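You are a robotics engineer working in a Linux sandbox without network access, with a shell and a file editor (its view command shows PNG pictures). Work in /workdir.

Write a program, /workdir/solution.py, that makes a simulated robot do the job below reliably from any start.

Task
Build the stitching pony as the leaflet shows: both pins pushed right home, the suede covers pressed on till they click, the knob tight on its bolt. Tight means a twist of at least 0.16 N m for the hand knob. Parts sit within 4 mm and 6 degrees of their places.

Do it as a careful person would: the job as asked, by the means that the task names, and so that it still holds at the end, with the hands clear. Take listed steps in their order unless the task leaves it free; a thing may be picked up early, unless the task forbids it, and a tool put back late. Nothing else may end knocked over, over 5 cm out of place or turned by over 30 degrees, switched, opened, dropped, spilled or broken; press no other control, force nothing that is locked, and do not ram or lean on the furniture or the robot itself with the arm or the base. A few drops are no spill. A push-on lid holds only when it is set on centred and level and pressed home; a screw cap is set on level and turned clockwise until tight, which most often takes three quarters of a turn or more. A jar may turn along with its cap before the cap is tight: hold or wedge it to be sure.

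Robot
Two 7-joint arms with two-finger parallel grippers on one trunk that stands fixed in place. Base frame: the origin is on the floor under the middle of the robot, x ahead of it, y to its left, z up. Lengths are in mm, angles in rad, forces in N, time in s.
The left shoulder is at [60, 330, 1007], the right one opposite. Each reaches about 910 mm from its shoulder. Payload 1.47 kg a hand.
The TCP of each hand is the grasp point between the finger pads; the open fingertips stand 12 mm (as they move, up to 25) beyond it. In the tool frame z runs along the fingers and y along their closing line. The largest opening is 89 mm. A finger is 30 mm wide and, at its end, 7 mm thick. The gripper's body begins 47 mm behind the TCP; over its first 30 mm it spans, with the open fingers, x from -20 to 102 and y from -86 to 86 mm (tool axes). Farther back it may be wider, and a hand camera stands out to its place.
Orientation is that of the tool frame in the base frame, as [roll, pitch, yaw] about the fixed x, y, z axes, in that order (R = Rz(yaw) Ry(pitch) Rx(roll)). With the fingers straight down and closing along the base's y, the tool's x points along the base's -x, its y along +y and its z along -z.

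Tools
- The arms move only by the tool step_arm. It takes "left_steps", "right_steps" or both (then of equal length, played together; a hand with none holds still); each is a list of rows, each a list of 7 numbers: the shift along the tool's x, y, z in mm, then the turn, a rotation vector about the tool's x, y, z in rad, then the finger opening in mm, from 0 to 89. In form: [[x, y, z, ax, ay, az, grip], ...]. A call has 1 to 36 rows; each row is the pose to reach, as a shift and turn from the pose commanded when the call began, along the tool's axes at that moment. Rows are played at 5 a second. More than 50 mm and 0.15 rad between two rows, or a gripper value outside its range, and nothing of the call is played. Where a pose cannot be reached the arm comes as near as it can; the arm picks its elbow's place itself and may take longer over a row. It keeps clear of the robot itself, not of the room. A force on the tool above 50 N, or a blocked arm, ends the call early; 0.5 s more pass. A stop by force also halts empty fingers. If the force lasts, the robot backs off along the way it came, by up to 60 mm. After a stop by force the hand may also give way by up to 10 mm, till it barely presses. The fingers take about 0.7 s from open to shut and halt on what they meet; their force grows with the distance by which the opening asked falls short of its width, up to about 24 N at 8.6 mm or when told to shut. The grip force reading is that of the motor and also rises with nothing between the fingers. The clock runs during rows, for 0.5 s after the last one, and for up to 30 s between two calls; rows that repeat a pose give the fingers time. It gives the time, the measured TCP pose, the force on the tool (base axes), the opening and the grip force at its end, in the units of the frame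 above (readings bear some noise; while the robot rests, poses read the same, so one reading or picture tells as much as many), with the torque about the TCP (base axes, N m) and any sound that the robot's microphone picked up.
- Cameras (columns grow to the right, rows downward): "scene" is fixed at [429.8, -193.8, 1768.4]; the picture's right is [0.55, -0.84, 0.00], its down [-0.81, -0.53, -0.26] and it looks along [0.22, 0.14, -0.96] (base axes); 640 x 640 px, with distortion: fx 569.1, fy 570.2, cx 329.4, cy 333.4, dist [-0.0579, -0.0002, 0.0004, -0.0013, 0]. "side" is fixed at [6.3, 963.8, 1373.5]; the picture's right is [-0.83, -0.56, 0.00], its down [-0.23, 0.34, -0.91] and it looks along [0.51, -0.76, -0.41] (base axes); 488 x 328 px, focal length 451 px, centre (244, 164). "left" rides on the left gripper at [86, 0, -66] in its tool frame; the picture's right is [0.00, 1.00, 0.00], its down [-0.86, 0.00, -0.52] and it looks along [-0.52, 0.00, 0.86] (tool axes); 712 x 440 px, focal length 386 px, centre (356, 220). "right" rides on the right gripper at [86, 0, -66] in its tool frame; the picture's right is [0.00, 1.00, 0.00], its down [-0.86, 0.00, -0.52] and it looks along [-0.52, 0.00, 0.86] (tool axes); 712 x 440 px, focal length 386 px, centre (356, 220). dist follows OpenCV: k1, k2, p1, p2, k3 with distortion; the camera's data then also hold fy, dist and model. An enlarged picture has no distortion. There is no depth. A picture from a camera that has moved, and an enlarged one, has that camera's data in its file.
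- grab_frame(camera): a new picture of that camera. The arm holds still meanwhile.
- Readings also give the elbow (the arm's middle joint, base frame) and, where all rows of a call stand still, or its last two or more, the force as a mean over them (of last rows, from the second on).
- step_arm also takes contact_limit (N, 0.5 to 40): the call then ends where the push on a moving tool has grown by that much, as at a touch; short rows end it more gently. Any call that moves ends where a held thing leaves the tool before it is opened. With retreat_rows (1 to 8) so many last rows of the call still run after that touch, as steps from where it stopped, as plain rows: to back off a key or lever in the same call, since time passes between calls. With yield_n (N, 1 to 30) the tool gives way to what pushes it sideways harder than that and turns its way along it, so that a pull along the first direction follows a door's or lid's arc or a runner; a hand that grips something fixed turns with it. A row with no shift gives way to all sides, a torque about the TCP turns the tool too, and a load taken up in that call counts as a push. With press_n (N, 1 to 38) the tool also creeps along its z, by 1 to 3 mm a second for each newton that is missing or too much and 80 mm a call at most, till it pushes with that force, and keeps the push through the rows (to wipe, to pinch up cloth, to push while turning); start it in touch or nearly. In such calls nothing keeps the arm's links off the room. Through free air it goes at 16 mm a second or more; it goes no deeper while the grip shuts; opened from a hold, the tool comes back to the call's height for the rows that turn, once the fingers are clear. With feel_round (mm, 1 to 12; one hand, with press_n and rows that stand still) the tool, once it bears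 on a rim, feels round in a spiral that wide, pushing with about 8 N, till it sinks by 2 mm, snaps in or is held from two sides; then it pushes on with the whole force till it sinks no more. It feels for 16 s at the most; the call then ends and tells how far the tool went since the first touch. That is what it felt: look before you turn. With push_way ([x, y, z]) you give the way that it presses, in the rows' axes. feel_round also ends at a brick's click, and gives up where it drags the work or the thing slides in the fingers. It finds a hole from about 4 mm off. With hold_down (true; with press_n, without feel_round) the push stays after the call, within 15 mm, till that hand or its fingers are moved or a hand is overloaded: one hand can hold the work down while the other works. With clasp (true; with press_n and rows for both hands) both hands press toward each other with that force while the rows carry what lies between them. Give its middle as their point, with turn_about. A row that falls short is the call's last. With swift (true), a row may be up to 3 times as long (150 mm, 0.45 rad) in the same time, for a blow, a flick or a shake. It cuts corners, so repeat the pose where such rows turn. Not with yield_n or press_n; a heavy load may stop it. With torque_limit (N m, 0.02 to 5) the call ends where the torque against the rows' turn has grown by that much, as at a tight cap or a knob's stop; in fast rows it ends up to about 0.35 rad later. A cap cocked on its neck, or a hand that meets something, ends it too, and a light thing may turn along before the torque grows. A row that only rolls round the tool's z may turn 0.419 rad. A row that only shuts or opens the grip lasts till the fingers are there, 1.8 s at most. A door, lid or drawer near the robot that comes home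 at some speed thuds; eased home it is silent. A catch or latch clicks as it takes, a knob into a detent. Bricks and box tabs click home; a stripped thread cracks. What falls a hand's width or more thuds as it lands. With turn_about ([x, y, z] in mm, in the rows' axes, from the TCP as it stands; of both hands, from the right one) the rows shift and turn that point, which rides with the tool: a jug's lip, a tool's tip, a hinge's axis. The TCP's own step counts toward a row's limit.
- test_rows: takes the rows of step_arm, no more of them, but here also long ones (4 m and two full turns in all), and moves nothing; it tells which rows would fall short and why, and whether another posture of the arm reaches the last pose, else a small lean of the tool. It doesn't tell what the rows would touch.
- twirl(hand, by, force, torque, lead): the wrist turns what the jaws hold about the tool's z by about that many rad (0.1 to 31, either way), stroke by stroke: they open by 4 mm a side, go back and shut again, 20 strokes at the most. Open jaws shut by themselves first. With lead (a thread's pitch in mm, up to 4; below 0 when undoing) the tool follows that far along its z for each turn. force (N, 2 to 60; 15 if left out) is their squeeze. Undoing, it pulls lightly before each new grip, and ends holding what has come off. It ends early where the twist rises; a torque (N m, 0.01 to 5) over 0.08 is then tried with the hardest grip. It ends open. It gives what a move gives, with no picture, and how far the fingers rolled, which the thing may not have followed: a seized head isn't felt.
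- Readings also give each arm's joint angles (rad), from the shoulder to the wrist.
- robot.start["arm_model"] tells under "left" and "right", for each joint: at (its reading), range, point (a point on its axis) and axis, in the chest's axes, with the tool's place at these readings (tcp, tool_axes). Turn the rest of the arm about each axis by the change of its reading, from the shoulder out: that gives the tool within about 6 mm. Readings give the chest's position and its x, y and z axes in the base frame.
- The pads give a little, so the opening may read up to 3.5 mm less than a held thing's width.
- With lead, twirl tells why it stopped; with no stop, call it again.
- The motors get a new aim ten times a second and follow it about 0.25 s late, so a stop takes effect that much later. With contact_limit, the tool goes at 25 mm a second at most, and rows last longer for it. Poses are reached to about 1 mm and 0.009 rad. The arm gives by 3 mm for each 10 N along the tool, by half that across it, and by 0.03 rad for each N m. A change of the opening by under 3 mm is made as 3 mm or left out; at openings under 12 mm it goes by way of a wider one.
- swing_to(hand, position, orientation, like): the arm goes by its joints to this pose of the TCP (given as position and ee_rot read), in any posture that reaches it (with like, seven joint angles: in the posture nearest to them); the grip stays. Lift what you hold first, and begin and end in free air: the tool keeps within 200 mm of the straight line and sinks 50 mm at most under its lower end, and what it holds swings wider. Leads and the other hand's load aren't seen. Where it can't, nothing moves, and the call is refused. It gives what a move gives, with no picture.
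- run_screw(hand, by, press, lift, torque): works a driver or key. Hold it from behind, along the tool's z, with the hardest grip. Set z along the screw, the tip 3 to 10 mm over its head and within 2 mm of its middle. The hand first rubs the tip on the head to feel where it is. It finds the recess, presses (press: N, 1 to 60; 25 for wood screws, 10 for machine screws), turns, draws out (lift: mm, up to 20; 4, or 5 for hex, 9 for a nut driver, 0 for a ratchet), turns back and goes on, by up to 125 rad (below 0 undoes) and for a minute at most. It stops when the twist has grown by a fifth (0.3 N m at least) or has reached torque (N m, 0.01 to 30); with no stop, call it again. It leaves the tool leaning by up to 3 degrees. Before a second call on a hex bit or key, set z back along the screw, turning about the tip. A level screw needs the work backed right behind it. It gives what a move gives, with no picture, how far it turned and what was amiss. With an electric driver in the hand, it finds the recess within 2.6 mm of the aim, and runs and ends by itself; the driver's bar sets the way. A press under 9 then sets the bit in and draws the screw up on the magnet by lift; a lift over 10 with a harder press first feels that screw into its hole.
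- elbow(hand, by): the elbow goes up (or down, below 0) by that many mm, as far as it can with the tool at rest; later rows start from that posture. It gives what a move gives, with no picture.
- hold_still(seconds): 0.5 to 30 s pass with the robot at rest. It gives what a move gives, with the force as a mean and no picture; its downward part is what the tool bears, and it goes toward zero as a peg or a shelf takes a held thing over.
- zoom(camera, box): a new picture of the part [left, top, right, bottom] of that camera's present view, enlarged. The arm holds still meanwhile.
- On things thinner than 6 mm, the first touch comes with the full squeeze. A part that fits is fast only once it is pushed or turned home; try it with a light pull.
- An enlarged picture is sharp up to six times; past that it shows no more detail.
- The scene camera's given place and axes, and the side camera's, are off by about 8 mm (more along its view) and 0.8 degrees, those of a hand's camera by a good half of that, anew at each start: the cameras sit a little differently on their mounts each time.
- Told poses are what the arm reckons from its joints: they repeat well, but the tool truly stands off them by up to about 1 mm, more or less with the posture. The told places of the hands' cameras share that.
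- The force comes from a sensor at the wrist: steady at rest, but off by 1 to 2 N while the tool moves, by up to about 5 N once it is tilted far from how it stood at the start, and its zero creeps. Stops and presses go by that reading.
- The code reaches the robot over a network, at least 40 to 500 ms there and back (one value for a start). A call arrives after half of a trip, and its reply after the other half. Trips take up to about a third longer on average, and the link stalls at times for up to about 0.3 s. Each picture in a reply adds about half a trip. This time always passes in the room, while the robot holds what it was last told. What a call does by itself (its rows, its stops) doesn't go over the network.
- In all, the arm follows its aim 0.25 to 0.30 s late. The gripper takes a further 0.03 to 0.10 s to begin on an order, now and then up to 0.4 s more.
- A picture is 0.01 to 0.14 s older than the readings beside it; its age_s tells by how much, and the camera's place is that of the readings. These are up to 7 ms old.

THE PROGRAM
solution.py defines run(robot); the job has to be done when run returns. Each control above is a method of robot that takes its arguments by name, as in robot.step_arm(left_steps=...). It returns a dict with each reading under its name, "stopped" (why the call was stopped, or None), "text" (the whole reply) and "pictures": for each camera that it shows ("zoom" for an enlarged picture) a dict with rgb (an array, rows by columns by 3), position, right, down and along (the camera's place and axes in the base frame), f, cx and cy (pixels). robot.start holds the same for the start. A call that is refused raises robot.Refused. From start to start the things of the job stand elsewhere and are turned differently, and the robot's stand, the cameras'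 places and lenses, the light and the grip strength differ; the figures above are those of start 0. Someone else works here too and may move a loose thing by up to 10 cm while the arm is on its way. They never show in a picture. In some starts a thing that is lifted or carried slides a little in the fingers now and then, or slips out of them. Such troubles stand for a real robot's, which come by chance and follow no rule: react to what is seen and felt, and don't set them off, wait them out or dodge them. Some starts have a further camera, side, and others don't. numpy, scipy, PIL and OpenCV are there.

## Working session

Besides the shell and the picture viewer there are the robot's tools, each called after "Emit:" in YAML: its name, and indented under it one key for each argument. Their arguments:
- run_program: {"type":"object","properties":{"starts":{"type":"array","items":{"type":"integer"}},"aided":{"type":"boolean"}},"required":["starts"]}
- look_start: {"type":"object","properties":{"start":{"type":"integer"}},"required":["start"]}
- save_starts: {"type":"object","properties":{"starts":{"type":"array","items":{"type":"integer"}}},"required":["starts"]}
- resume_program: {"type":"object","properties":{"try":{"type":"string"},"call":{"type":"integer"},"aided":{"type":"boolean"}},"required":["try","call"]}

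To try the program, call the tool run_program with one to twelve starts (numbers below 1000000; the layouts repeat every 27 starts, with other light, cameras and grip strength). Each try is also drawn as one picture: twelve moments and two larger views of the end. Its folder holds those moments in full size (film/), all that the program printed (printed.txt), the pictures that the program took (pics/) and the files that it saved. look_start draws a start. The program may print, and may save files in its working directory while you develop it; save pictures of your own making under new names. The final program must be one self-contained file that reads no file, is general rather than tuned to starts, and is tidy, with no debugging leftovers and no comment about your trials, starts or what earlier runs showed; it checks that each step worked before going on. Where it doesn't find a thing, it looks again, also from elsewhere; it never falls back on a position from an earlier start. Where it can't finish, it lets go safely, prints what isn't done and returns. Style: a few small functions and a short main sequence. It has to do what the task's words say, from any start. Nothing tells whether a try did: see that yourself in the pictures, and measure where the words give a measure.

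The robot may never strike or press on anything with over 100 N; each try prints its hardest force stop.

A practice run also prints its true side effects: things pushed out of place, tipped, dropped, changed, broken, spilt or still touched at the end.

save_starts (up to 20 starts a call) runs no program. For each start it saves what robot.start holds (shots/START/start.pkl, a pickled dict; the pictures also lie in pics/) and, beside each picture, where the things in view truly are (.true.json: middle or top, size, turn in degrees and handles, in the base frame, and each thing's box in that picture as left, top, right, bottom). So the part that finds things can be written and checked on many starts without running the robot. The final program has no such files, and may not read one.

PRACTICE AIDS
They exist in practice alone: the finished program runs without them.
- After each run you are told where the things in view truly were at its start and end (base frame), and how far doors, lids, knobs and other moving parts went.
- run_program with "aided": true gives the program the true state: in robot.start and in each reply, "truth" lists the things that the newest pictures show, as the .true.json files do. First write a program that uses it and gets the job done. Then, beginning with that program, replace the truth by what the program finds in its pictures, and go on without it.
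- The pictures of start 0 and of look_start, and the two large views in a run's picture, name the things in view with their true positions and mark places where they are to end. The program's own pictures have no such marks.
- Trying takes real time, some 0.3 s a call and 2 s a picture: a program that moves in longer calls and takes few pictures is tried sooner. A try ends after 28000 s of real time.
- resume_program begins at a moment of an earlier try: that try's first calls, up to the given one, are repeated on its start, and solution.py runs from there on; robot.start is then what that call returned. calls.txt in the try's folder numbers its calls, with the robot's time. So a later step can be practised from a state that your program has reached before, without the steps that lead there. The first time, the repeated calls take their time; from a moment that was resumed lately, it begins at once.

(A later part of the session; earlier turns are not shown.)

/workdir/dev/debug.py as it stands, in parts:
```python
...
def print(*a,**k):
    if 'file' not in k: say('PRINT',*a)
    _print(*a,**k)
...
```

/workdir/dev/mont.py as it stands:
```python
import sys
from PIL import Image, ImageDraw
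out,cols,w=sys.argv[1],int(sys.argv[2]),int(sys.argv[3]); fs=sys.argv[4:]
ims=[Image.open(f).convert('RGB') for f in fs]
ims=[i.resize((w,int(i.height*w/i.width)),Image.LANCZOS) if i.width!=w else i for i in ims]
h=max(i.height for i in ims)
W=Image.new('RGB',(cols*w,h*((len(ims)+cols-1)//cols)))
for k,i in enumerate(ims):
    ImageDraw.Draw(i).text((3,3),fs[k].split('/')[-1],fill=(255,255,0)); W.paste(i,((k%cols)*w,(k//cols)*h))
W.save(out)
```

```bash
cd /workdir; ls runs/029_start6 | head -50; ls runs/029_start6/pics | wc -l; cat runs/029_start6/log.txt | cut -c1-230 | head -230
```

```text
calls.txt
ck129.pkl
ck208.pkl
ck31.pkl
ck349.pkl
ck55.pkl
ck81.pkl
d0035_find_base.jpg
d0038_re_base.jpg
d0043_load_base.jpg
d0045_load_base.jpg
d0048_load_base.jpg
d0051_re_base.jpg
d0055_find_base.jpg
d0059_find_spacer.jpg
d0062_re_spacer.jpg
d0067_load_spacer.jpg
d0069_load_spacer.jpg
d0072_load_spacer.jpg
d0074_load_spacer.jpg
d0077_load_spacer.jpg
d0081_re_spacer.jpg
d0086_find_jaw.jpg
d0090_re_jaw.jpg
d0095_load_jaw.jpg
d0097_load_jaw.jpg
d0101_load_jaw.jpg
d0105_re_jaw.jpg
d0110_find_jaw.jpg
d0113_re_jaw.jpg
d0118_load_jaw.jpg
d0121_load_jaw.jpg
d0125_load_jaw.jpg
d0129_re_jaw.jpg
d0133_find_pin.jpg
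d0136_re_pin.jpg
d0141_load_pin.jpg
d0150_load_pin.jpg
d0154_load_pin.jpg
d0157_load_pin.jpg
d0160_load_pin.jpg
d0166_re_pin.jpg
d0171_find_pin.jpg
d0174_re_pin.jpg
d0179_load_pin.jpg
d0188_load_pin.jpg
d0192_load_pin.jpg
d0194_load_pin.jpg
d0197_load_pin.jpg
d0199_load_pin.jpg
442
[3 12s c1] find board [654.1 149.  744.5] up [-0.0, 0.0, 1.0] 0.65 1 views
[3 12s c1] find board [ 648.6 -426.7  744.5] up [-0.0, -0.0, 1.0] 0.59 1 views
[3 12s c1] find base [ 691.6 -152.5  768.9] up [-0.0, 0.0, 1.0] 0.88 1 views true[13.6  9.5 -0.1]
[3 12s c1] find leaflet [1057.6 -198.2  874. ] up [-0.0, -0.0, 1.0] 0.74 1 views
[7 18s c2] swing left ended 0.9 rad off [-0.7 -0.5  1.2  2.3 -0.   0.5  1.7] [ 0.2 -0.2  0.3  2.3 -0.7  0.7  2.2]
[17 33s c3] swing left ended 0.5 rad off [-0.3  0.4  1.1  1.9 -0.8  0.5 -0.4] [ 0.2  0.2  0.6  1.9 -0.3  0.4 -0.7]
[19 39s c3] swing left ended 0.5 rad off [-0.7 -0.8  0.2  2.4  0.1  1.6 -0.6] [-0.2 -0.8 -0.2  2.4 -0.1  1.6 -0.3]
[31 59s c6] find base [ 677.8 -161.4  768.2] up [-0.0, 0.0, 1.0] 0.86 16 views true[-0.2  0.6 -0.8]
[31 59s c7] find parts board [ 635.4 -439.7  753.5] up [-0.0, -0.0, 1.0] 0.80 8 views true[ 0.4  0.3 -0.5]
[31 59s c8] find jaw board [635.5 140.6 757.3] up [-0.0, 0.0, 1.0] 0.69 8 views true[ 0.5  0.6 -0.7]
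[31 59s c9] find leaflet [1042.1 -203.5  874.8] up [-0.0, 0.0, 1.0] 0.68 16 views
[31 59s c11] find jaw [720.4 113.6 844.5] up [-0.0, 0.0, 1.0] 0.90 15 views true[0.4 0.6 0.5]
[31 59s c13] find jaw [557.2 240.2 761.5] up [-0.99, 0.17, -0.01] 0.84 15 views true[ 0.2  0.2 -0.5]
[31 59s c14] find spacer [ 798.6 -336.4  767.3] up [-0.01, 0.0, 1.0] 0.89 15 views true[ 0.6  0.6 -0.7]
[31 59s c16] find cover [716.8   1.9 746.7] up [1.0, 0.0, 0.01] 0.83 15 views true[ 0.8  0.9 -0.3]
[31 59s c18] find cover [569.6  28.8 755.5] up [1.0, -0.0, -0.02] 0.87 15 views true[ 0.6  0.8 -0.5]
[31 59s c19] find knob [ 587.5 -447.8  762. ] up [-0.07, 0.0, 1.0] 0.82 15 views true[0.5 0.2 0. ]
[31 59s c20] find wax [ 710.8 -400.5  761.8] up [-0.01, 0.0, 1.0] 0.88 15 views true[ 0.8  0.5 -0.2]
[31 59s c22] find reel [ 720.7 -519.1  771.8] up [0.01, 0.0, 1.0] 0.77 15 views true[ 0.7  0.9 -0.2]
[31 59s c24] find post [ 621.1 -519.3  783.2] up [-0.01, -0.01, 1.0] 0.83 15 views true[ 1.1  0.7 -0.8]
[31 59s c25] find washer [ 620.6 -363.7  762.1] up [0.91, -0.41, -0.05] 0.82 15 views true[ 0.6  1.3 -0.9]
[31 59s c27] find pin [ 541.  -482.6  764.9] up [0.99, -0.14, 0.04] 0.78 15 views true[ 1.   0.4 -0.1]
[31 59s c29] find pin [598.1 272.1 752.2] up [0.99, -0.13, 0.07] 0.86 15 views true[0.1 0.1 0.2]
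[31 59s c32] find bolt [540.  148.6 764.4] up [0.88, -0.47, -0.01] 0.79 15 views true[ 0.  -0.4 -0.6]
[31 59s c32] checkpoint 31
[31 59s c32] LAY_BASE
[31 59s c32]  LOCATE base
[35 92s c33]   find base [ 678.3 -160.3  768.4] up [0.0, 0.0, 1.0] 0.91 2 views true[ 0.3  1.7 -0.6]
[35 92s c36]  grip base right price 1.9 w 75.5 z [0.16, -0.2, -0.97] -> [0.0, -0.26, -0.97] local [-0.2 -0.  46.7]
[38 101s c36]  recheck base d[-0.6 -1.7  0.3] r[0.2 0.1 0.1] share 0.92/438 1 views true[-0.3 -0.  -0.3]
[41 107s c36]   width 76.2 F [-0.9 -0.8  0.7]
[43 109s c36]  load base tool d [-0.9  0.  -0.4] r [-0.2 -0.1 -0.1] share 0.92/207 true[ 0.2 -0.9 -0.3]
[43 109s c36]  PUT base STAGE [ 560.3 -159.3  740. ] up[0. 0. 1.]
[45 112s c36]   load base tool d [-0.   0.  -0.2] r [-0.1 -0.2 -0. ] share 0.92/207 true[-0.4 -0.  -0.1]
[47 115s c36]     > stopped in row 6 (right hand): CONTACT
[47 115s c36]   push 5 short 0.1 side [-0.2 -0.3  0. ] F [ 0.   0.1 -3.3] w 76.2 stopped
[48 115s c36]   load base tool d [-0. -0.  0.] r [0.1 0.1 0. ] share 0.91/207 true[-0.5 -0.   0.3]
[51 119s c37]   recheck base d[ 0.2  0.2 -0.5] r[ 0.2 -0.1  0. ] share 0.92/438 1 views true[-0.3  0.2 -0.1]
[51 119s c37]   rest base short -0.1 fast False
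[51 119s c37] LAY_BASE
[51 119s c37]  LOCATE base
[52 123s c37]   swing right ended 0.5 rad off [-0.4 -0.2  0.5  2.5  1.1  0.7 -0.7] [ 0.1 -0.2 -0.   2.5  0.9  0.6 -0.6]
[55 128s c37]   find base [ 560.7 -157.6  768.9] up [-0.0, 0.0, 1.0] 0.90 2 views true[ 0.7  1.4 -0.1]
[55 128s c38] checkpoint 55
[55 128s c38] INSTALL spacer
[55 128s c38]  LOCATE spacer
[58 142s c38]   swing right ended 0.5 rad off [ 0.3  0.7 -0.3  1.8 -0.3  0.2 -0.3] [-0.   0.6  0.   1.8 -0.9  0.3  0.1]
[59 142s c39]   find spacer [ 798.8 -336.2  768.7] up [-0.0, -0.0, 1.0] 0.82 2 views true[0.8 0.8 0.7]
[59 142s c40]  grip spacer right price 3.4 w 30 z [0.36, -0.35, -0.87] -> [0.5, 0.0, -0.87] local [ 0.   1.7 62.9]
[62 149s c41]  recheck spacer d[-0.1  0.5 -0.2] r[-0.3 -0.1  0. ] share 0.89/59 1 views true[0.6 1.3 0.5]
[65 154s c41]   width 30.1 F [ 0.1 -0.2  0. ]
[67 156s c41]  load spacer tool d [-0.3 -0.   0.6] r [ 0.1  0.5 -0.1] share 0.87/61 true[ 0.3  1.4 -0.9]
[67 156s c41]  PUT spacer
[69 159s c41]   recheck base d[-0.1  0.7 -0.1] r[-0.1  0.   0. ] share 0.95/354 1 views true[ 0.6  2.1 -0.2]
[69 159s c41]   load spacer tool d [ 0.2  0.1 -0.2] r [-0.  -0.1 -0.1] share 0.91/61 true[-0.   1.3 -0.2]
[71 168s c41]     > stopped in row 32 (right hand): CONTACT
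[71 168s c41]   push 10 short -0.1 side [0.5 0.1 0. ] F [ 0.5 -0.2  0.1] w 30.1 stopped
[72 168s c41]   load spacer tool d [-4.9 -0.   0.1] r [-0.1 -7.1  0.2] share 0.82/37 true[-4.7  1.9 -2.7]
[74 169s c41]   recheck base d[0.6 1.5 0. ] r[-0.1  0.  -0. ] share 0.94/375 1 views true[ 0.2  1.5 -0.2]
[74 169s c41]   load spacer tool d [ 0.  -0.  -0.1] r [-0.  -0.3  0. ] share 0.87/47 true[-4.2  1.5 -3. ]
[76 172s c41]   push 10 short -4.8 side [1.8 0.3 0. ] F [ 0.4 -0.4  4.4] w 30.1 FREE
[77 172s c41]   load spacer tool d [ 0.8 -0.   0.5] r [-0.  -0.3  0.1] share 0.63/17 true[-1.1  1.3 -4.4]
[81 176s c42]   recheck base d[4.1 1.8 0.3] r[-0.  -0.  -0.2] share 0.82/804 2 views true[-0.7  1.3  0.1]
[81 176s c42]   recheck spacer d[0.8 0.3 0.2] r[-0.2  0.5 -0. ] share 0.71/111 2 views true[-0.3  1.6 -4.2]
[81 176s c42]   rest spacer short -4.4 fast False
[81 176s c42] checkpoint 81
[81 176s c42] INSTALL jaw
[81 176s c42]  LOCATE jaw
[82 182s c42]   swing right ended 0.9 rad off [ 0.7 -1.1 -0.6  2.3 -0.6  1.8  0.3] [-0.2 -0.8 -0.2  2.4 -0.1  1.6 -0.3]
[83 188s c42]   swing left ended 1.2 rad off [ 0.9 -0.7 -1.2  2.8 -1.   0.2 -1.6] [-0.2 -0.1 -0.1  2.5 -2.  -0.6 -0.5]
[85 192s c43]   swing left ended 0.5 rad off [ 1.1  0.3 -0.9  1.9  0.1  1.1 -1.4] [ 0.6  0.2 -0.4  1.9 -0.1  1.1 -1.3]
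[86 192s c43]   find jaw [557.  239.  762.9] up [-0.98, 0.18, -0.02] 0.83 2 views true[ 0.  -1.   0.9]
[87 199s c45]  swing left ended 0.5 rad off [ 0.4 -0.9 -0.5  2.3 -0.4  1.7  0. ] [-0.2 -0.8 -0.2  2.4 -0.1  1.6 -0.3]
[87 199s c45]  grip jaw right price 3.5 w 50 z [0.71, -0.18, -0.68] -> [0.01, 0.71, -0.71] local [ -9.5   0.  124.5]
[90 206s c45]  recheck jaw d[ 0.3  2.1 -1.2] r[-0.3  0.7  0.2] share 0.83/234 1 views true[ 0.3  1.  -0.2]
[93 212s c45]   width 49.9 F [ 0.  -0.4 -0.3]
[95 214s c45]  load jaw tool d [-0.3  0.   0.1] r [ 0.1 -0.1  0.1] share 0.92/103 true[ 0.6  1.4 -0.6]
[95 214s c45]  PUT jaw
[96 220s c45]   swing right ended 0.6 rad off [ 0.2  0.2 -0.3  2.   0.9  1.2  1.1] [-0.4  0.2  0.4  2.   0.8  1.1  1.1]
[97 220s c45]   recheck base d[0. 0. 0.] r[0. 0. 0.] share 0.00/5 1 views true[-0.7  1.3  0.1]
[97 220s c45]   load jaw tool d [-0.3 -0.   0.2] r [0.2 0.4 0.1] share 0.92/103 true[0.9 2.  0.4]
[100 230s c45]     > stopped in row 18 (right hand): CONTACT
[100 230s c45]   push 10 short -0.7 side [ 0.3 -0.1  0. ] F [0.  0.3 0.1] w 49.9 stopped
[101 230s c46]   load jaw tool d [ 0.1 -0.  -0. ] r [ 0.  -0.1 -0. ] share 0.89/65 true[ 1.2  1.8 -0.2]
[105 234s c46]   recheck base d[ 1.  -0.6  0.2] r[-0.   0.  -0.2] share 0.92/450 2 views true[1.3 0.7 0.3]
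[105 234s c46]   recheck jaw d[-0.2 -0.3  0.9] r[-0.3 -0.2 -0.1] share 0.83/471 2 views true[1.1 1.5 0.7]
[105 234s c46]   rest jaw short 0.3 fast False
[105 234s c46] INSTALL jaw
[105 234s c46]  LOCATE jaw
[107 242s c46]   swing left ended 0.5 rad off [ 0.6  0.3 -0.7  1.8  1.   0.9  0.1] [ 0.1  0.3 -0.1  1.8  0.8  0.8  0.2]
[110 247s c47]   find jaw [720.6 113.1 844.6] up [-0.01, 0.0, 1.0] 0.91 2 views true[0.6 0.1 0.6]
[110 247s c48]  grip jaw left price 2.3 w 50 z [0.0, -0.86, -0.51] -> [-0.01, -0.87, -0.5] local [ -5.6   0.  118.2]
[112 256s c48]  swing left ended 0.6 rad off [ 0.2  0.9 -0.4  1.2  1.4  1.6  1. ] [-0.2  0.9  0.1  1.2  1.   1.3  1.1]
[113 256s c48]  recheck jaw d[-0.5 -0.2  0.3] r[0.1 0.1 0.1] share 0.86/196 1 views true[ 0.1 -0.1  0.9]
[116 262s c48]   width 49.9 F [-0.3 -0.3  0. ]
[118 264s c48]  load jaw tool d [1.3 0.  0.6] r [-0.2 -0.6 -0. ] share 0.91/73 true[ 0.2 -0.4 -0.2]
[118 264s c48]  PUT jaw
[119 267s c48]   swing left ended 0.6 rad off [ 0.8  0.5 -0.3  1.7  1.5  1.   1.1] [0.3 0.5 0.2 1.7 1.3 0.8 1.2]
[121 267s c48]   recheck base d[-0.5 -0.3 -0.1] r[-0. -0. -0.] share 0.89/281 2 views true[0.8 0.4 0.3]
[121 267s c49]   load jaw tool d [ 0.4 -0.2 -0.6] r [0.4 0.6 0.3] share 0.88/385 true[ 0.2 -0.5 -0.3]
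[124 278s c49]   push 10 short -0.5 side [ 0.1 -0.8  0. ] F [-3.2  1.7  8.1] w 49.9 FREE
[125 278s c49]   load jaw tool d [-0.6  0.   0.2] r [ 0.2 -0.   0. ] share 0.90/67 true[0.3 0.1 0.2]
[129 282s c49]   recheck base d[-0.2 -0.4  0. ] r[ 0. -0.  0.] share 0.94/418 2 views true[ 0.6 -0.1  0.3]
[129 282s c49]   recheck jaw d[-0.4  0.3  0.2] r[ 0.5 -0.2 -0. ] share 0.87/433 2 views true[-0.2 -0.6  0.4]
[129 282s c49]   rest jaw short 0.0 fast False
[129 282s c49] checkpoint 129
[129 282s c49] INSTALL pin
[129 282s c49]  LOCATE pin
[130 287s c50]   swing left ended 1.8 rad off [ 1.4  0.7 -1.1  2.2  0.9  0.3  2.4] [ 0.2  0.6  0.3  1.7  2.3 -0.7  0.6]
[133 294s c50]   find pin [598.6 272.2 752.9] up [0.99, -0.13, 0.08] 0.87 2 views true[0.6 0.2 0.9]
[133 294s c51]  grip pin left price 7.0 w 18 z [0.15, -0.02, -0.99] -> [0.77, -0.01, -0.64] local [ 21.   0. -23.]
[135 302s c51]  swing left ended 0.7 rad off [ 1.   0.4 -1.   2.2  0.6  0.6  1.5] [ 0.3  0.2 -0.2  2.2  0.1  0.5  1.9]
[136 302s c51]  recheck pin d[-0.  -0.2  0.1] r[ 0.2  0.1 -0. ] share 0.73/155 1 views true[0.6 0.  1. ]
[139 307s c51]   width 17.9 F [-0.1 -0.6  0.5]
[141 309s c51]  load pin tool d [-0.5 -0.1  2.6] r [-0.   5.4  0.1] share 0.80/104 true[ 1.2 -0.2 -2.2]
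[141 309s c51]  PUT pin
[142 313s c51]   STEADY base
[142 313s c52]    grip base right price 4.7 w 75.5 z [0.01, 0.71, -0.71] -> [0.01, 0.71, -0.71] local [35.4  0.  51.4]
[145 318s c52]    recheck base d[ 0.4  0.9 -0.2] r[-0.1  0.1  0.3] share 0.91/246 1 views true[1.  0.9 0.2]
[148 323s c52]     width 76.2 F [-0.4 -0.2  0.4]
[150 323s c52]   recheck base d[-0.  -1.5  0.6] r[ 0.1 -0.  -0.2] share 0.93/221 2 views true[ 0.9 -0.7  0.8]
[150 323s c52]   load pin tool d [ 0.3  0.1 -3.2] r [-0.1 -4.5  0. ] share 0.89/236 true[0.3 0.1 1.6]
[153 339s c53]   push 10 short -2.6 side [ 0.2 -0.  -0.6] F [-1.3  4.5  0.2] w 17.9 FREE
[154 339s c53]   load pin tool d [ 1.3 -0.1 -5. ] r [ 0.1 -6.6  0.1] share 0.60/39 true[-3.5  1.2  3.5]
[157 340s c53]   recheck base d[ 0.5 -2.1 -0.3] r[-0.   0.  -0.2] share 0.94/280 2 views true[ 0.5 -0.8  0.5]
[157 340s c53]   load pin tool d [-0.1 -0.1  3.3] r [0.  3.3 0.1] share 0.65/49 true[-1.5  1.   1.5]
[159 345s c53]   push 10 short -2.4 side [ 1.3 -0.  -0.1] F [-3.1  6.2 -1.2] w 17.9 FREE
[160 345s c54]   load pin tool d [-0.4 -0.1 -2.9] r [ 0.  -3.6  0. ] share 0.63/39 true[-1.6  0.6  2.2]
[166 351s c54]   recheck base d[-0.2  1.4 -0.7] r[-0.1 -0.   1. ] share 0.90/489 2 views true[ 1.2 -1.4 -0.2]
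[166 351s c54]   recheck pin d[0.2 0.1 0.1] r[ 0.1 -0.  -0.2] share 0.26/83 2 views true[ 2.5 -5.3  3.4]
[166 351s c54]   rest pin short -3.6 fast False
[166 351s c54] INSTALL pin
[166 351s c54]  LOCATE pin
[167 357s c54]   swing left ended 2.7 rad off [ 2.2  0.8 -2.8  2.4  0.2  1.6 -0.8] [-0.2 -0.8 -0.2  2.4 -0.1  1.6 -0.3]
[171 365s c55]   find pin [ 540.7 -481.7  765.6] up [0.99, -0.14, 0.01] 0.77 2 views true[0.7 1.3 0.6]
[171 365s c57]  grip pin right price 5.6 w 18 z [0.21, 0.01, -0.98] -> [0.77, 0.0, -0.64] local [ 19.7  -7.2 -23. ]
[174 370s c57]  recheck pin d[-0.1  0.3  0.2] r[-0.1 -0.  -0.1] share 0.72/149 1 views true[0.6 1.5 0.8]
[177 375s c57]   width 17.6 F [ 0.  -0.7 -0.4]
[179 377s c57]  load pin tool d [-0.2  0.2  5.6] r [ 0.   8.  -0.2] share 0.78/96 true[ 1.8  1.8 -4. ]
[179 377s c57]  PUT pin
[180 381s c57]   STEADY base
[180 381s c57]    grip base left price 6.6 w 75.5 z [0.0, -0.71, -0.71] -> [0.0, -0.71, -0.71] local [-30.5   0.   56.4]
[182 389s c57]    swing left ended 0.8 rad off [ 1.1  0.7 -0.7  1.7  1.5  1.   1.1] [0.4 0.6 0.2 1.8 1.1 0.7 1.2]
[183 389s c58]    recheck base d[-0.6  0.   0.5] r[0.2 0.1 0.1] share 0.94/210 1 views true[ 0.6 -1.4  0.2]
[186 394s c58]     width 76.2 F [-0.6 -0.5 -0.3]
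[188 394s c58]   recheck base d[0.2 1.5 0.6] r[-0.1 -0.   0.2] share 0.89/299 2 views true[-0.1  0.1  0.8]
[188 394s c58]   load pin tool d [ 1.3  0.1 -6.1] r [ 0.  -7.  -0.2] share 0.83/197 true[0.5 0.3 1.4]
[191 408s c58]   push 10 short -2.3 side [0.6 0.  0.1] F [-0.9 -7.   0.5] w 17.6 FREE
[192 408s c58]   load pin tool d [ 0.1  0.  -3.2] r [-0.  -4.9 -0. ] share 0.62/42 true[-2.7  0.3  3.9]
[194 410s c58]   recheck base d[ 0.7  2.9 -0.2] r[0.  0.  0.7] share 0.83/262 1 views true[-0.4  1.1  0.7]
[194 410s c59]   load pin tool d [ 0.1  0.  -1.5] r [-0.  -2.1  0. ] share 0.56/47 true[-3.   0.6  4.8]
[196 413s c59]   push 10 short -2.3 side [-0.3 -0.  -0.5] F [-0.3 -9.2 -0.8] w 17.6 FREE
[197 413s c59]   load pin tool d [ 1.2 -0.1 -5.6] r [ 0.1 -7.   0.1] share 0.67/40 true[-4.7  0.1  4.8]
[199 415s c59]   recheck base d[ 2.3  2.4 -0.1] r[ 0.   0.  -0.3] share 0.90/212 1 views true[0.9 1.4 0.6]
[199 415s c59]   load pin tool d [-0.   0.   0.3] r [-0.   0.2 -0. ] share 0.61/49 true[-4.1 -0.3  4.5]
[201 418s c59]   push 10 short -1.9 side [-0.2 -0.  -0.2] F [ -0.8 -11.9  -0.4] w 17.6 FREE
[202 418s c60]   load pin tool d [ 0.6  0.  -2.6] r [ 0.  -3.8 -0. ] share 0.66/39 true[-2.2  1.   3.6]
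[208 424s c60]   recheck base d[-2.5 -3.1 -0.4] r[-0.  -0.  -1.2] share 0.91/590 2 views true[1.3 1.3 0.2]
[208 424s c60]   recheck pin d[0.3 0.1 0.2] r[-0.2 -0.   0.3] share 0.31/96 2 views true[3.1 7.1 3.8]
[208 424s c60]   rest pin short -5.3 fast False
[208 424s c60] checkpoint 208
[208 424s c60] INSTALL cover
[208 424s c60]  LOCATE cover
[210 435s c60]   swing left ended 0.6 rad off [ 0.9  0.9 -0.8  1.4  1.2  0.9  0.8] [ 0.6  0.8 -0.2  1.5  0.8  0.7  1. ]
[212 443s c61]   swing left ended 0.5 rad off [ 0.8  0.9 -0.5  1.3  0.6  0.8 -2.1] [ 0.5  0.8 -0.1  1.4  0.1  0.7 -1.8]
[213 443s c61]   find cover [716.7   1.5 747.4] up [1.0, 0.0, 0.01] 0.91 2 views true[0.7 0.5 0.4]
[213 443s c62]  grip cover left price 6.7 w 54.5 z [-0.06, -0.49, -0.87] -> [-0.01, -0.87, -0.5] local [21.5  0.  13.5]
[216 448s c62]  recheck cover d[-0.  -0.4  0.2] r[ 0.1 -0.  -0.1] share 0.89/83 1 views true[0.7 0.1 0.5]
[219 454s c62]   width 52.8 F [-0.1 -0.9  0.2]
[221 456s c62]  load cover tool d [ 0.2 -0.  -1.5] r [-0.2 -0.2  0.2] share 0.85/142 true[ 0.6 -0.2  1. ]
[221 456s c62]  PUT cover
[222 463s c62]   swing left ended 1.0 rad off [ 0.8  0.5 -0.4  1.6  1.5  1.   1.2] [0.1 0.6 0.6 1.7 1.  0.7 1.4]
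[224 463s c63]   recheck base d[-0.4 -0.5 -0.1] r[ 0.  -0.  -0.1] share 0.88/299 2 views true[0.9 0.9 0.1]
[224 463s c63]   recheck jaw d[-0.6 -0.  -0. ] r[ 0.  -0.3  0.4] share 0.85/161 2 views true[0.3 0.5 0.1]
[224 463s c63]   load cover tool d [-0.1  0.2  0.3] r [-0.1  1.1 -0.5] share 0.81/263 true[0.2 0.3 0.1]
[226 468s c63]     > stopped in row 10 (left hand): CONTACT
[226 468s c63]   push 10 short 20.6 side [-0.1 -0.6 -0. ] F [ 0.1 -1.   1.8] w 52.8 stopped
[229 469s c63]   recheck base d[-0.1 -0.2 -0.1] r[ 0. -0.  0.] share 0.89/297 2 views true[0.8 0.7 0. ]
[229 469s c63]   recheck jaw d[-0.5 -0.1 -0. ] r[ 0.1 -0.3  0.4] share 0.87/130 2 views true[0.2 0.2 0.1]
[229 469s c63]   load cover tool d [-0.3  0.   0.1] r [-0.1 -0.5 -0. ] share 0.87/152 true[0.2 0.6 0.1]
[231 473s c63]     > stopped in row 9 (left hand): CONTACT
[231 473s c63]   push 10 short 20.6 side [ 0.2 -0.3 -0. ] F [-0.2 -0.7  1.5] w 52.8 stopped
[234 474s c63]   recheck base d[-0.1 -0.1 -0.1] r[ 0. -0. -0.] share 0.88/300 2 views true[ 0.7  0.6 -0. ]
[234 474s c64]   recheck jaw d[-0.5 -0.1 -0. ] r[ 0.1 -0.2  0.3] share 0.91/119 2 views true[0.2 0.1 0. ]
[234 474s c64]   load cover tool d [-0.1 -0.1  0.1] r [0.  0.2 0.1] share 0.85/152 true[0.8 0.1 0.2]
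[236 478s c64]     > stopped in row 10 (left hand): CONTACT
[236 478s c64]   push 10 short 20.8 side [0.5 0.3 0. ] F [ 0.  -0.8  1.3] w 52.8 stopped
[239 479s c64]   recheck base d[-0.  -0.  -0.1] r[ 0. -0. -0.] share 0.89/298 2 views true[ 0.7  0.6 -0.1]
[239 479s c64]   recheck jaw d[-0.4 -0.2 -0. ] r[ 0.1 -0.2  0.3] share 0.92/114 2 views true[ 0.2  0.  -0. ]
[239 479s c64]   load cover tool d [ 0.2 -0.1 -0.1] r [0.1 0.1 0.1] share 0.87/151 true[ 0.3  0.3 -0. ]
[241 484s c64]     > stopped in row 10 (left hand): CONTACT
[241 484s c64]   push 10 short 21.1 side [ 0.6  0.1 -0. ] F [-0.7 -0.4  1.4] w 52.8 stopped
[244 485s c64]   recheck base d[-0.  -0.  -0.1] r[ 0. -0. -0.] share 0.89/300 2 views true[ 0.7  0.5 -0.1]
[244 485s c64]   recheck jaw d[-0.4 -0.1 -0. ] r[ 0.1 -0.2  0.3] share 0.86/134 2 views true[ 0.2  0.  -0.1]
[244 485s c65]   load cover tool d [-0.1  0.1  0.1] r [ 0.  -0.1 -0.2] share 0.86/152 true[ 0.1 -0.2  0.8]
[246 489s c65]     > stopped in row 10 (left hand): CONTACT
[246 489s c65]   push 10 short 21.0 side [ 0.3 -0.3 -0. ] F [-0.3 -0.3  1.6] w 52.8 stopped
[249 490s c65]   recheck base d[ 0.  0. -0.] r[ 0. -0.  0.] share 0.88/299 2 views true[ 0.7  0.5 -0.2]
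[249 490s c65]   recheck jaw d[-0.3 -0.2 -0. ] r[ 0.1 -0.2  0.3] share 0.91/113 2 views true[ 0.3 -0.  -0.1]
[249 490s c65]   load cover tool d [-0.1 -0.1  0.1] r [-0.   0.1  0.1] share 0.85/172 true[0.6 0.  0.8]
[251 494s c65]     > stopped in row 10 (left hand): CONTACT
[251 494s c65]   push 10 short 21.1 side [-0.4 -0.5 -0. ] F [ 0.  -0.6  1.7] w 52.8 stopped
[254 495s c65]   recheck base d[ 0.  0. -0.] r[ 0. -0. -0.] share 0.88/299 2 views true[ 0.7  0.5 -0.2]
[254 495s c65]   recheck jaw d[-0.3 -0.1 -0. ] r[ 0.1 -0.2  0.3] share 0.92/115 2 views true[ 0.3 -0.  -0.2]
[254 495s c65]   load cover tool d [-0.1 -0.   0. ] r [-0.  -0.2 -0. ] share 0.86/152 true[0.1 0.3 0.9]
[256 500s c66]     > stopped in row 10 (left hand): CONTACT
[256 500s c66]   push 10 short 21.2 side [ 0.6 -0.1  0. ] F [-0.4 -0.3  1.6] w 52.8 stopped
[259 501s c66]   recheck base d[ 0.  0. -0.] r[ 0. -0.  0.] share 0.89/292 2 views true[ 0.7  0.5 -0.3]
[259 501s c66]   recheck jaw d[-0.3 -0.1 -0. ] r[ 0.1 -0.1  0.3] share 0.92/112 2 views true[ 0.3 -0.  -0.2]
[259 501s c66]   load cover tool d [-2.  -0.   1.5] r [ 0.1 16.7 -0. ] share 0.81/196 true[ 0.  -2.   0.8]
[261 505s c66]     > stopped in row 8 (left hand): CONTACT
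[261 505s c66]   push 10 short 23.4 side [ 0.3 -0.4 -0. ] F [-0.8 -0.6  0.5] w 52.8 stopped
[264 506s c66]   recheck base d[ 0.  -0.  -0.1] r[ 0. -0.  0.] share 0.91/302 2 views true[ 0.7  0.5 -0.3]
[264 506s c66]   recheck jaw d[-0.2  0.1 -0. ] r[-0.  -0.1  0.2] share 0.89/139 2 views true[ 0.3  0.1 -0.3]
[264 506s c66]   load cover tool d [ 2.6  0.2 -2.1] r [ -0.1 -15.5  -0.4] share 0.86/154 true[-0.1  0.3 -0.2]
[266 511s c66]     > stopped in row 11 (left hand): CONTACT
[266 511s c66]   push 10 short 20.9 side [ 1.3 -0.1  0. ] F [-0.6 -0.7  1.7] w 52.8 stopped
[269 512s c66]   recheck base d[ 0.  0. -0.] r[ 0. -0. -0.] share 0.88/298 2 views true[ 0.8  0.5 -0.4]
[269 512s c67]   recheck jaw d[-0.1  0.1 -0. ] r[-0.  -0.1  0.3] share 0.90/146 2 views true[ 0.4  0.1 -0.4]
[269 512s c67]   load cover tool d [-4.3 -0.2 -0.5] r [ 0.  -0.8  0.5] share 0.73/239 true[-0.1 -0.6  3.8]
[271 516s c67]     > stopped in row 8 (left hand): CONTACT
[271 516s c67]   push 10 short 24.9 side [0.7 0.  0. ] F [ 0.2 -0.8  1.6] w 52.8 stopped
[274 517s c67]   recheck base d[ 0.  -0.  -0.1] r[ 0. -0. -0.] share 0.89/300 2 views true[ 0.8  0.5 -0.4]
[274 517s c67]   recheck jaw d[-0.1  0.1 -0. ] r[-0.  -0.1  0.3] share 0.90/126 2 views true[ 0.4  0.  -0.4]
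[274 517s c67]   load cover tool d [3.8 0.  0.9] r [ 0.  -0.3 -0.2] share 0.84/153 true[ 0.9 -0.2  0. ]
[276 521s c67]     > stopped in row 11 (left hand): CONTACT
[276 521s c67]   push 10 short 21.2 side [ 0.4 -0.3 -0. ] F [ 0.  -0.5  1.5] w 52.8 stopped
[279 522s c67]   recheck base d[ 0.   0.  -0.1] r[ 0. -0.  0.] share 0.89/301 2 views true[ 0.8  0.5 -0.5]
[279 522s c67]   recheck jaw d[-0.   0.1 -0. ] r[-0.1 -0.   0.3] share 0.86/155 2 views true[ 0.5  0.1 -0.5]
[279 522s c68]   load cover tool d [0.1 0.1 0.2] r [-0. -0. -0.] share 0.87/176 true[ 0.2 -0.3  0.7]
```

```bash
cd /workdir; cat runs/029_start6/log.txt | cut -c1-200 | sed -n '231,420p' | grep -v "recheck base\|swing"
```

```text
[281 527s c68]     > stopped in row 10 (left hand): CONTACT
[281 527s c68]   push 10 short 21.3 side [ 0.5 -0.9 -0. ] F [-0.3 -0.7  1.3] w 52.8 stopped
[284 528s c68]   recheck jaw d[ 0.   0.1 -0. ] r[-0.1  0.   0.3] share 0.90/111 2 views true[-0.4 -0.  -0.5]
[284 528s c68]   load cover tool d [-0.1 -0.  -0.2] r [ 0.  0. -0.] share 0.84/152 true[ 0.6 -0.1  0. ]
[286 532s c68]     > stopped in row 10 (left hand): CONTACT
[286 532s c68]   push 10 short 21.4 side [ 0.5 -0.5 -0. ] F [-0.6 -0.7  1.5] w 52.8 stopped
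[288 534s c68] PRINT Starting this step afresh: the cover doesn't go in
[288 534s c68] CLEAR_HANDS
[289 537s c68]  SET_DOWN
[289 537s c68]   PUT cover STAGE [607.1 103.5 756.2] up[1. 0. 0.]
[291 542s c69]    load cover tool d [ 0.9 -0.  -0.8] r [-0.  -0.4  0.1] share 0.86/141 true[ 1.3 -0.1  2.3]
[293 545s c69]      > stopped in row 5 (left hand): CONTACT
[293 545s c69]    push 5 short 2.0 side [0.6 0.  0. ] F [-0.4 -1.3  0.3] w 52.8 stopped
[294 545s c69]    load cover tool d [-0.  -0.  -0.2] r [-0.1 -1.3  0.1] share 0.87/141 true[ 0.8 -0.3  2.7]
[297 548s c69]    recheck cover d[-0.4  0.2  0. ] r[-0.  -0.1 -0. ] share 0.84/83 1 views true[ 0.4 -0.1  2.8]
[297 548s c69]    rest cover short 2.5 fast False
[298 552s c69] LOCATE base
[302 561s c70]  find base [ 565.7 -152.6  768.8] up [-0.0, 0.0, 1.0] 0.61 2 views true[ 0.7  1.4 -0.2]
[302 561s c70] INSTALL cover
[302 561s c70]  LOCATE cover
[307 580s c71]   find cover [596.  106.7 755.1] up [1.0, 0.01, -0.03] 0.86 2 views true[ 0.  -0.3 -0.9]
[307 580s c72]  grip cover left price 5.8 w 54.5 z [-0.03, -0.0, -1.0] -> [-0.0, -1.0, -0.0] local [17.9  0.  15. ]
[310 585s c72]  recheck cover d[-0.4  0.3  0.4] r[0.1 0.1 0.1] share 0.87/96 1 views true[-0.3 -0.1 -0.5]
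[313 590s c72]   width 52.8 F [-0.4 -0.8  0.4]
[315 593s c72]  load cover tool d [ 0.3 -0.  -0.8] r [ 0.   9.3 -0. ] share 0.94/80 true[1.6 0.5 1.6]
[315 593s c72]  PUT cover
[318 598s c72]   recheck jaw d[0.1 0.1 0. ] r[-0.   0.   0.2] share 0.89/214 2 views true[-0.4  0.2 -0.2]
[318 598s c73]   load cover tool d [-0.1  0.   0.3] r [ 0.  -3.8 -0.1] share 0.86/146 true[0.4 0.2 1.7]
[320 605s c73]     > stopped in row 20 (left hand): CONTACT
[320 605s c73]   push 10 short 2.0 side [ 0.4 -0.   0. ] F [-0.3 -0.3  1.7] w 54.7 stopped
[321 605s c73]   load cover tool d [-0.4 -0.  -0.9] r [-0.  -3.7  0.1] share 0.90/59 true[0.3 1.1 0.9]
[322 609s c73]     > heard: snap
[322 609s c73]   push 32 short -0.1 side [-0.2 -0.4 -0. ] F [-1.   4.1 19.2] w 54.7 FREE
[326 613s c73]   recheck jaw d[-0.1  0.1 -0. ] r[-0.1 -0.   0.3] share 0.91/91 2 views true[-0.1 -0.1 -0.3]
[326 613s c73]   recheck cover d[0.4 0.7 0.6] r[-0.3  0.1  0.2] share 0.88/203 2 views true[-0.3  0.3 -0.3]
[326 613s c73]   rest cover short 0.8 fast True
[326 613s c73] INSTALL cover
[326 613s c73]  LOCATE cover
[330 626s c74]   find cover [569.4  28.2 757.6] up [0.99, -0.0, 0.12] 0.89 2 views true[0.4 0.2 1.6]
[330 626s c75]  grip cover left price 4.5 w 54.5 z [0.13, 0.06, -0.99] -> [-0.01, -0.97, -0.26] local [17.3  0.  19.6]
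[333 630s c75]  recheck cover d[-0.  -0.2  0. ] r[ 0.1 -0.2  0. ] share 0.82/161 1 views true[0.4 0.1 1.6]
[336 635s c75]   width 52.8 F [-0.3 -1.2  0.4]
[338 637s c75]  load cover tool d [-1.4  0.   2.3] r [-0.   7.2  0. ] share 0.88/148 true[-0.7 -0.5 -1.3]
[338 637s c75]  PUT cover
[341 642s c76]   recheck jaw d[0.4 0.2 0.4] r[-0.1  0.2  0. ] share 0.71/186 2 views true[0.4 0.5 0.2]
[341 642s c76]   load cover tool d [ 1.2  0.1 -1.9] r [-0.1 -0.4 -0.1] share 0.75/256 true[0.4 0.4 1. ]
[343 649s c76]     > stopped in row 20 (left hand): CONTACT
[343 649s c76]   push 10 short 1.9 side [-0.1 -0.7 -0. ] F [-0.6 -0.9  1.6] w 54.7 stopped
[344 649s c76]   load cover tool d [0.3 0.  0.3] r [-0.   0.2  0. ] share 0.83/32 true[ 0.7 -0.2  0.2]
[345 653s c76]     > heard: snap
[345 653s c76]   push 32 short 0.2 side [-0.3 -2.3 -0. ] F [-3.1 -0.1 18.3] w 54.7 FREE
[349 657s c76]   recheck jaw d[ 0.4 -0.1 -0. ] r[ 0.   0.1 -0.1] share 0.81/198 2 views true[ 0.3  0.1 -0.3]
[349 657s c76]   recheck cover d[-0.5  1.  -0.3] r[-0.3  0.1 -0.1] share 0.89/165 2 views true[-0.2  0.1 -0.6]
[349 657s c76]   rest cover short 0.6 fast True
[349 657s c76] checkpoint 349
[349 657s c76] INSTALL bolt
[349 657s c76]  LOCATE bolt
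[353 670s c78]   find bolt [540.6 148.  764.9] up [1.0, -0.04, -0.0] 0.84 2 views true[ 0.6 -1.  -0.1]
[353 670s c81]  grip bolt left price 7.0 w 22 z [0.04, -0.25, -0.97] -> [-0.0, -0.26, -0.97] local [ 17.1   0.  -22.5]
[356 680s c81]  recheck bolt d[-0.3 -0.2  0.1] r[ 0.5  0.  -0.1] share 0.85/143 1 views true[ 0.2 -1.1 -0. ]
[359 685s c81]   width 22.1 F [-0.2 -1.3  0.5]
[361 687s c81]  load bolt tool d [-0.3 -0.2 -1. ] r [ 0.1 -0.4  0.2] share 0.87/134 true[-0.1 -0.8  1. ]
[361 687s c81]  PUT bolt
[362 689s c81]   STEADY base
[362 689s c82]    grip base right price 4.8 w 75.5 z [0.01, 0.71, -0.7] -> [0.01, 0.71, -0.7] local [35.4  0.  51.4]
[368 700s c82]     width 76.2 F [-0.5 -0.2  0.5]
[370 700s c82]   recheck jaw d[-0.1 -0.1 -0. ] r[ 0.  -0.1 -0. ] share 0.90/92 2 views true[ 0.  -0.   0.1]
[370 700s c82]   load bolt tool d [ 1.3 -0.1  3.6] r [ 0.2 -0.4 -0. ] share 0.77/340 true[ 0.4 -0.4 -3.1]
[372 707s c82]     > stopped in row 16 (left hand): CONTACT
[372 707s c82]   push 10 short 73.8 side [ 1.  -0.  -0.1] F [ 0.2  0.6 -0.6] w 22.1 stopped
[375 708s c83]   recheck jaw d[0. 0. 0.] r[0. 0. 0.] share 0.22/98 2 views true[-0.5  7.4  0.2]
[376 710s c83] PRINT Starting this step afresh: the jaw isn't where it was
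[376 710s c83] CLEAR_HANDS
[380 720s c83]  SET_DOWN
[382 730s c83]     > stopped in row 21 (left hand): CONTACT
[385 738s c83] LOCATE base
[389 745s c84]  find base [ 567.6 -159.   769.1] up [0.0, -0.0, 1.0] 0.67 2 views true[0.6 1.  0.1]
[389 745s c84] INSTALL bolt
[389 745s c84]  LOCATE bolt
[394 760s c86]   find bolt [569.5 -38.8 766.6] up [0.89, 0.3, 0.35] 0.80 2 views true[ 0.5 -0.8  1.6]
[394 760s c91]  grip bolt left price 6.1 w 22 z [-0.05, 0.16, -0.99] -> [-0.03, -0.58, -0.81] local [20.9  5.6 -1.1]
[396 773s c91]  recheck bolt d[-0.  -0.5  0.2] r[0.1 0.  0.2] share 0.70/175 1 views true[ 0.5 -1.3  1.8]
[399 777s c91]   width 21.8 F [ 0.  -1.5  1. ]
[401 780s c91]  load bolt tool d [-1.2  0.4  2.8] r [ 0.   3.1 -0.5] share 0.84/93 true[ 0.7 -2.3 -0.2]
[401 780s c92]  PUT bolt STAGE [684.7 -82.5 750.9] up[ 1.   0.1 -0.1]
[403 788s c92]   load bolt tool d [-0.3  0.1  0.3] r [-0.1  0.2 -0.1] share 0.77/93 true[-0.6  1.5 -2. ]
[405 792s c92]     > stopped in row 6 (left hand): CONTACT
[405 792s c92]   push 5 short -1.6 side [ 0.3 -0.3  0. ] F [ 0.4 -1.3  0.5] w 21.8 stopped
[406 792s c92]   load bolt tool d [-0.2  0.   0.6] r [-0.1  0.7 -0.1] share 0.78/93 true[ 0.   1.5 -2.8]
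[409 796s c92]   recheck bolt d[ 1.   0.2 -0.2] r[-0.2 -0.   0.3] share 0.76/171 1 views true[ 0.   1.8 -2. ]
[409 796s c92]   rest bolt short -1.8 fast False
[409 796s c92] INSTALL bolt
[409 796s c92]  LOCATE bolt
[413 804s c93]   find bolt [682.3 -46.3 746.7] up [0.99, -0.01, -0.12] 0.81 2 views true[ 1.3  1.7 -1.3]
[413 804s c100]  grip bolt left price 4.4 w 22 z [0.08, -0.59, -0.8] -> [0.19, -0.55, -0.81] local [24.2  0.  -5.4]
[415 814s c100]  recheck bolt d[-0.2 -0.1 -0.2] r[-0.2  0.1  0.5] share 0.78/164 1 views true[ 1.1  1.6 -1.5]
[418 818s c100]   width 21.8 F [ 0.3 -0.7  0.3]
[420 821s c100]  load bolt tool d [-0.5  0.4 -0.4] r [ 0.1  0.2 -0.4] share 0.73/77 true[ 0.4  0.7 -0.5]
[420 821s c100]  PUT bolt STAGE [684.7 -82.5 750.9] up[ 1.   0.1 -0.1]
[422 823s c101]   load bolt tool d [-0.1 -0.   0.2] r [ 0.   0.1 -0. ] share 0.77/76 true[ 0.9  0.9 -0.1]
[424 826s c101]     > stopped in row 6 (left hand): CONTACT
[424 826s c101]   push 5 short 0.7 side [ 0.6 -0.3  0. ] F [ 0.3 -0.6  0.5] w 21.8 stopped
[425 826s c101]   load bolt tool d [-0.1 -0.1  0.1] r [-0.  0.  0.] share 0.72/76 true[ 0.4  1.5 -0.3]
[428 829s c101]   recheck bolt d[ 0.1 -0.  -0. ] r[-0.  -0.  -0.1] share 0.44/162 1 views true[5.6 1.4 0.6]
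[428 829s c101]   rest bolt short 0.9 fast False
[428 829s c101] INSTALL bolt
[428 829s c101]  LOCATE bolt
[432 838s c102]   find bolt [676.4 -46.3 747.4] up [0.58, -0.81, -0.1] 0.81 2 views true[ 1.4  1.7 -0.6]
[432 838s c105] PRINT Starting this step afresh: no hand can get at the bolt
[432 838s c105] CLEAR_HANDS
[434 849s c105] LOCATE base
[438 857s c106]  find base [ 567.7 -158.7  769. ] up [0.0, -0.0, 1.0] 0.68 2 views true[0.7 1.3 0. ]
[438 857s c106] INSTALL bolt
[438 857s c106]  LOCATE bolt
[444 878s c107]   find bolt [676.3 -46.2 746.8] up [0.57, -0.81, -0.1] 0.81 2 views true[ 1.3  1.8 -1.2]
[444 878s c109] PRINT Starting this step afresh: no hand can get at the bolt
[444 878s c109] CLEAR_HANDS
[446 889s c109] LOCATE base
[450 897s c110]  find base [ 567.3 -158.7  769.2] up [0.0, -0.0, 1.0] 0.67 2 views true[0.3 1.3 0.2]
[450 897s c110] INSTALL bolt
[450 897s c110]  LOCATE bolt
[455 911s c112]   find bolt [675.9 -46.5 747.6] up [0.57, -0.82, -0.1] 0.79 2 views true[ 0.9  1.5 -0.4]
[455 911s c113] PRINT Starting this step afresh: no hand can get at the bolt
[455 911s c113] CLEAR_HANDS
[457 921s c114] LOCATE base
[461 928s c115]  find base [ 567.7 -158.8  768.8] up [0.0, -0.0, 1.0] 0.67 2 views true[ 0.7  1.2 -0.2]
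[461 928s c115] INSTALL bolt
[461 928s c115]  LOCATE bolt
[466 944s c116]   find bolt [676.3 -46.2 746.7] up [0.58, -0.81, -0.1] 0.80 2 views true[ 1.3  1.8 -1.3]
[466 944s c119] PRINT Starting this step afresh: no hand can get at the bolt
[466 944s c119] CLEAR_HANDS
[468 954s c119] LOCATE base
[472 962s c120]  find base [ 567.8 -159.   768.8] up [0.0, -0.0, 1.0] 0.69 2 views true[ 0.8  1.  -0.2]
[472 962s c120] INSTALL bolt
[472 962s c120]  LOCATE bolt
[477 977s c121]   find bolt [676.7 -46.4 746.2] up [0.56, -0.82, -0.13] 0.81 2 views true[ 1.7  1.6 -1.8]
[477 977s c123] PRINT Starting this step afresh: no hand can get at the bolt
[477 977s c123] CLEAR_HANDS
[479 987s c123] LOCATE base
[483 995s c124]  find base [ 567.6 -158.7  769.3] up [0.0, -0.0, 1.0] 0.69 2 views true[0.6 1.3 0.3]
[483 995s c124] INSTALL bolt
[483 995s c124]  LOCATE bolt
[488 1012s c125]   find bolt [676.1 -46.6 746.9] up [0.55, -0.82, -0.12] 0.80 2 views true[ 1.1  1.4 -1.1]
[488 1012s c128]  grip bolt left price 6.7 w 22 z [0.35, -0.33, -0.88] -> [0.34, 0.11, -0.93] local [  6.  -22.6 -11.7]
[490 1018s c129]  recheck bolt d[ 0.1 -0.1  0.1] r[0.4 0.  0.2] share 0.84/169 1 views true[ 1.2  1.3 -0.9]
[493 1023s c129]   width 22.1 F [ 0.2 -1.3  0.2]
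[495 1025s c129]  load bolt tool d [-3.7  0.   2.1] r [ 0.1 -0.2 -0. ] share 0.82/95 true[ 1.9  3.4 -3.2]
[495 1025s c129]  PUT bolt STAGE [708.8 -22.  750.9] up[ 1.   0.1 -0.1]
[497 1031s c129]   load bolt tool d [ 0.8  0.1 -1.9] r [ 0.1 -1.9 -0.1] share 0.82/96 true[-1.8 -2.3 -1.1]
[499 1035s c129]   push 5 short -2.3 side [ 0.3 -0.8  0. ] F [ 0.  -1.5  3.7] w 22.1 FREE
[500 1035s c129]   load bolt tool d [-0.3 -0.3  1.5] r [-0.   2.1  0.3] share 0.84/95 true[-1.1 -1.6 -3.9]
[503 1038s c129]   recheck bolt d[ 0.3  0.2 -0.1] r[-0.1  0.2 -0.3] share 0.69/169 1 views true[-0.8 -1.4 -3.9]
[503 1038s c129]   rest bolt short -3.7 fast False
[503 1038s c129] INSTALL bolt
[503 1038s c129]  LOCATE bolt
[507 1050s c131]   find bolt [681.7 -44.4 747.7] up [0.18, -0.98, -0.1] 0.80 2 views true[-0.3 -0.4 -0.3]
[508 1061s c136]  grip bolt right price 6.8 w 22 z [0.33, 0.15, -0.93] -> [0.24, 0.27, -0.93] local [  6.  -22.6 -11.7]
[511 1068s c136]  recheck bolt d[-0.6  1.2 -0.2] r[ 0.  -0.1  0.1] share 0.66/169 1 views true[-1.   0.8 -0.6]
[513 1073s c136]    > the right forearm leant on something, up to 37 N | hardest press of base, trunk or arm so far: 37 N
[514 1074s c136]    > the right forearm leant on something, up to 40 N | hardest press of base, trunk or arm so far: 40 N | stops so far: 1 | stopped in row 1 (right hand): the arm was blocked (forear
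[515 1076s c136]    > the right forearm leant on something, up to 6 N | hardest press of base, trunk or arm so far: 40 N | stops so far: 1
[516 1077s c136]    > hardest press of base, trunk or arm so far: 40 N | stops so far: 1
[516 1077s c136]   width 34.9 F [-0.3 -0.8 -0.6]
[516 1077s c136] PRINT Starting this step afresh: the right hand got no good hold on the bolt
[516 1077s c136] CLEAR_HANDS
[517 1080s c136]    > hardest press of base, trunk or arm so far: 40 N | stops so far: 1
[518 1085s c136]    > hardest press of base, trunk or arm so far: 40 N | stops so far: 1
[518 1085s c136] LOCATE base
[519 1088s c137]    > hardest press of base, trunk or arm so far: 40 N | stops so far: 1
[521 1095s c137]    > hardest press of base, trunk or arm so far: 40 N | stops so far: 1
```

```bash
cd /workdir/runs/029_start6; python3 ../../dev/mont.py /tmp/m.png 1 1500 d0224_load_cover.jpg d0229_load_cover.jpg d0318_load_cover.jpg; python3 - <<'E'
import cv2
print(cv2.imread('/tmp/m.png').shape)
E
```

```text
(1716, 1500, 3)
```

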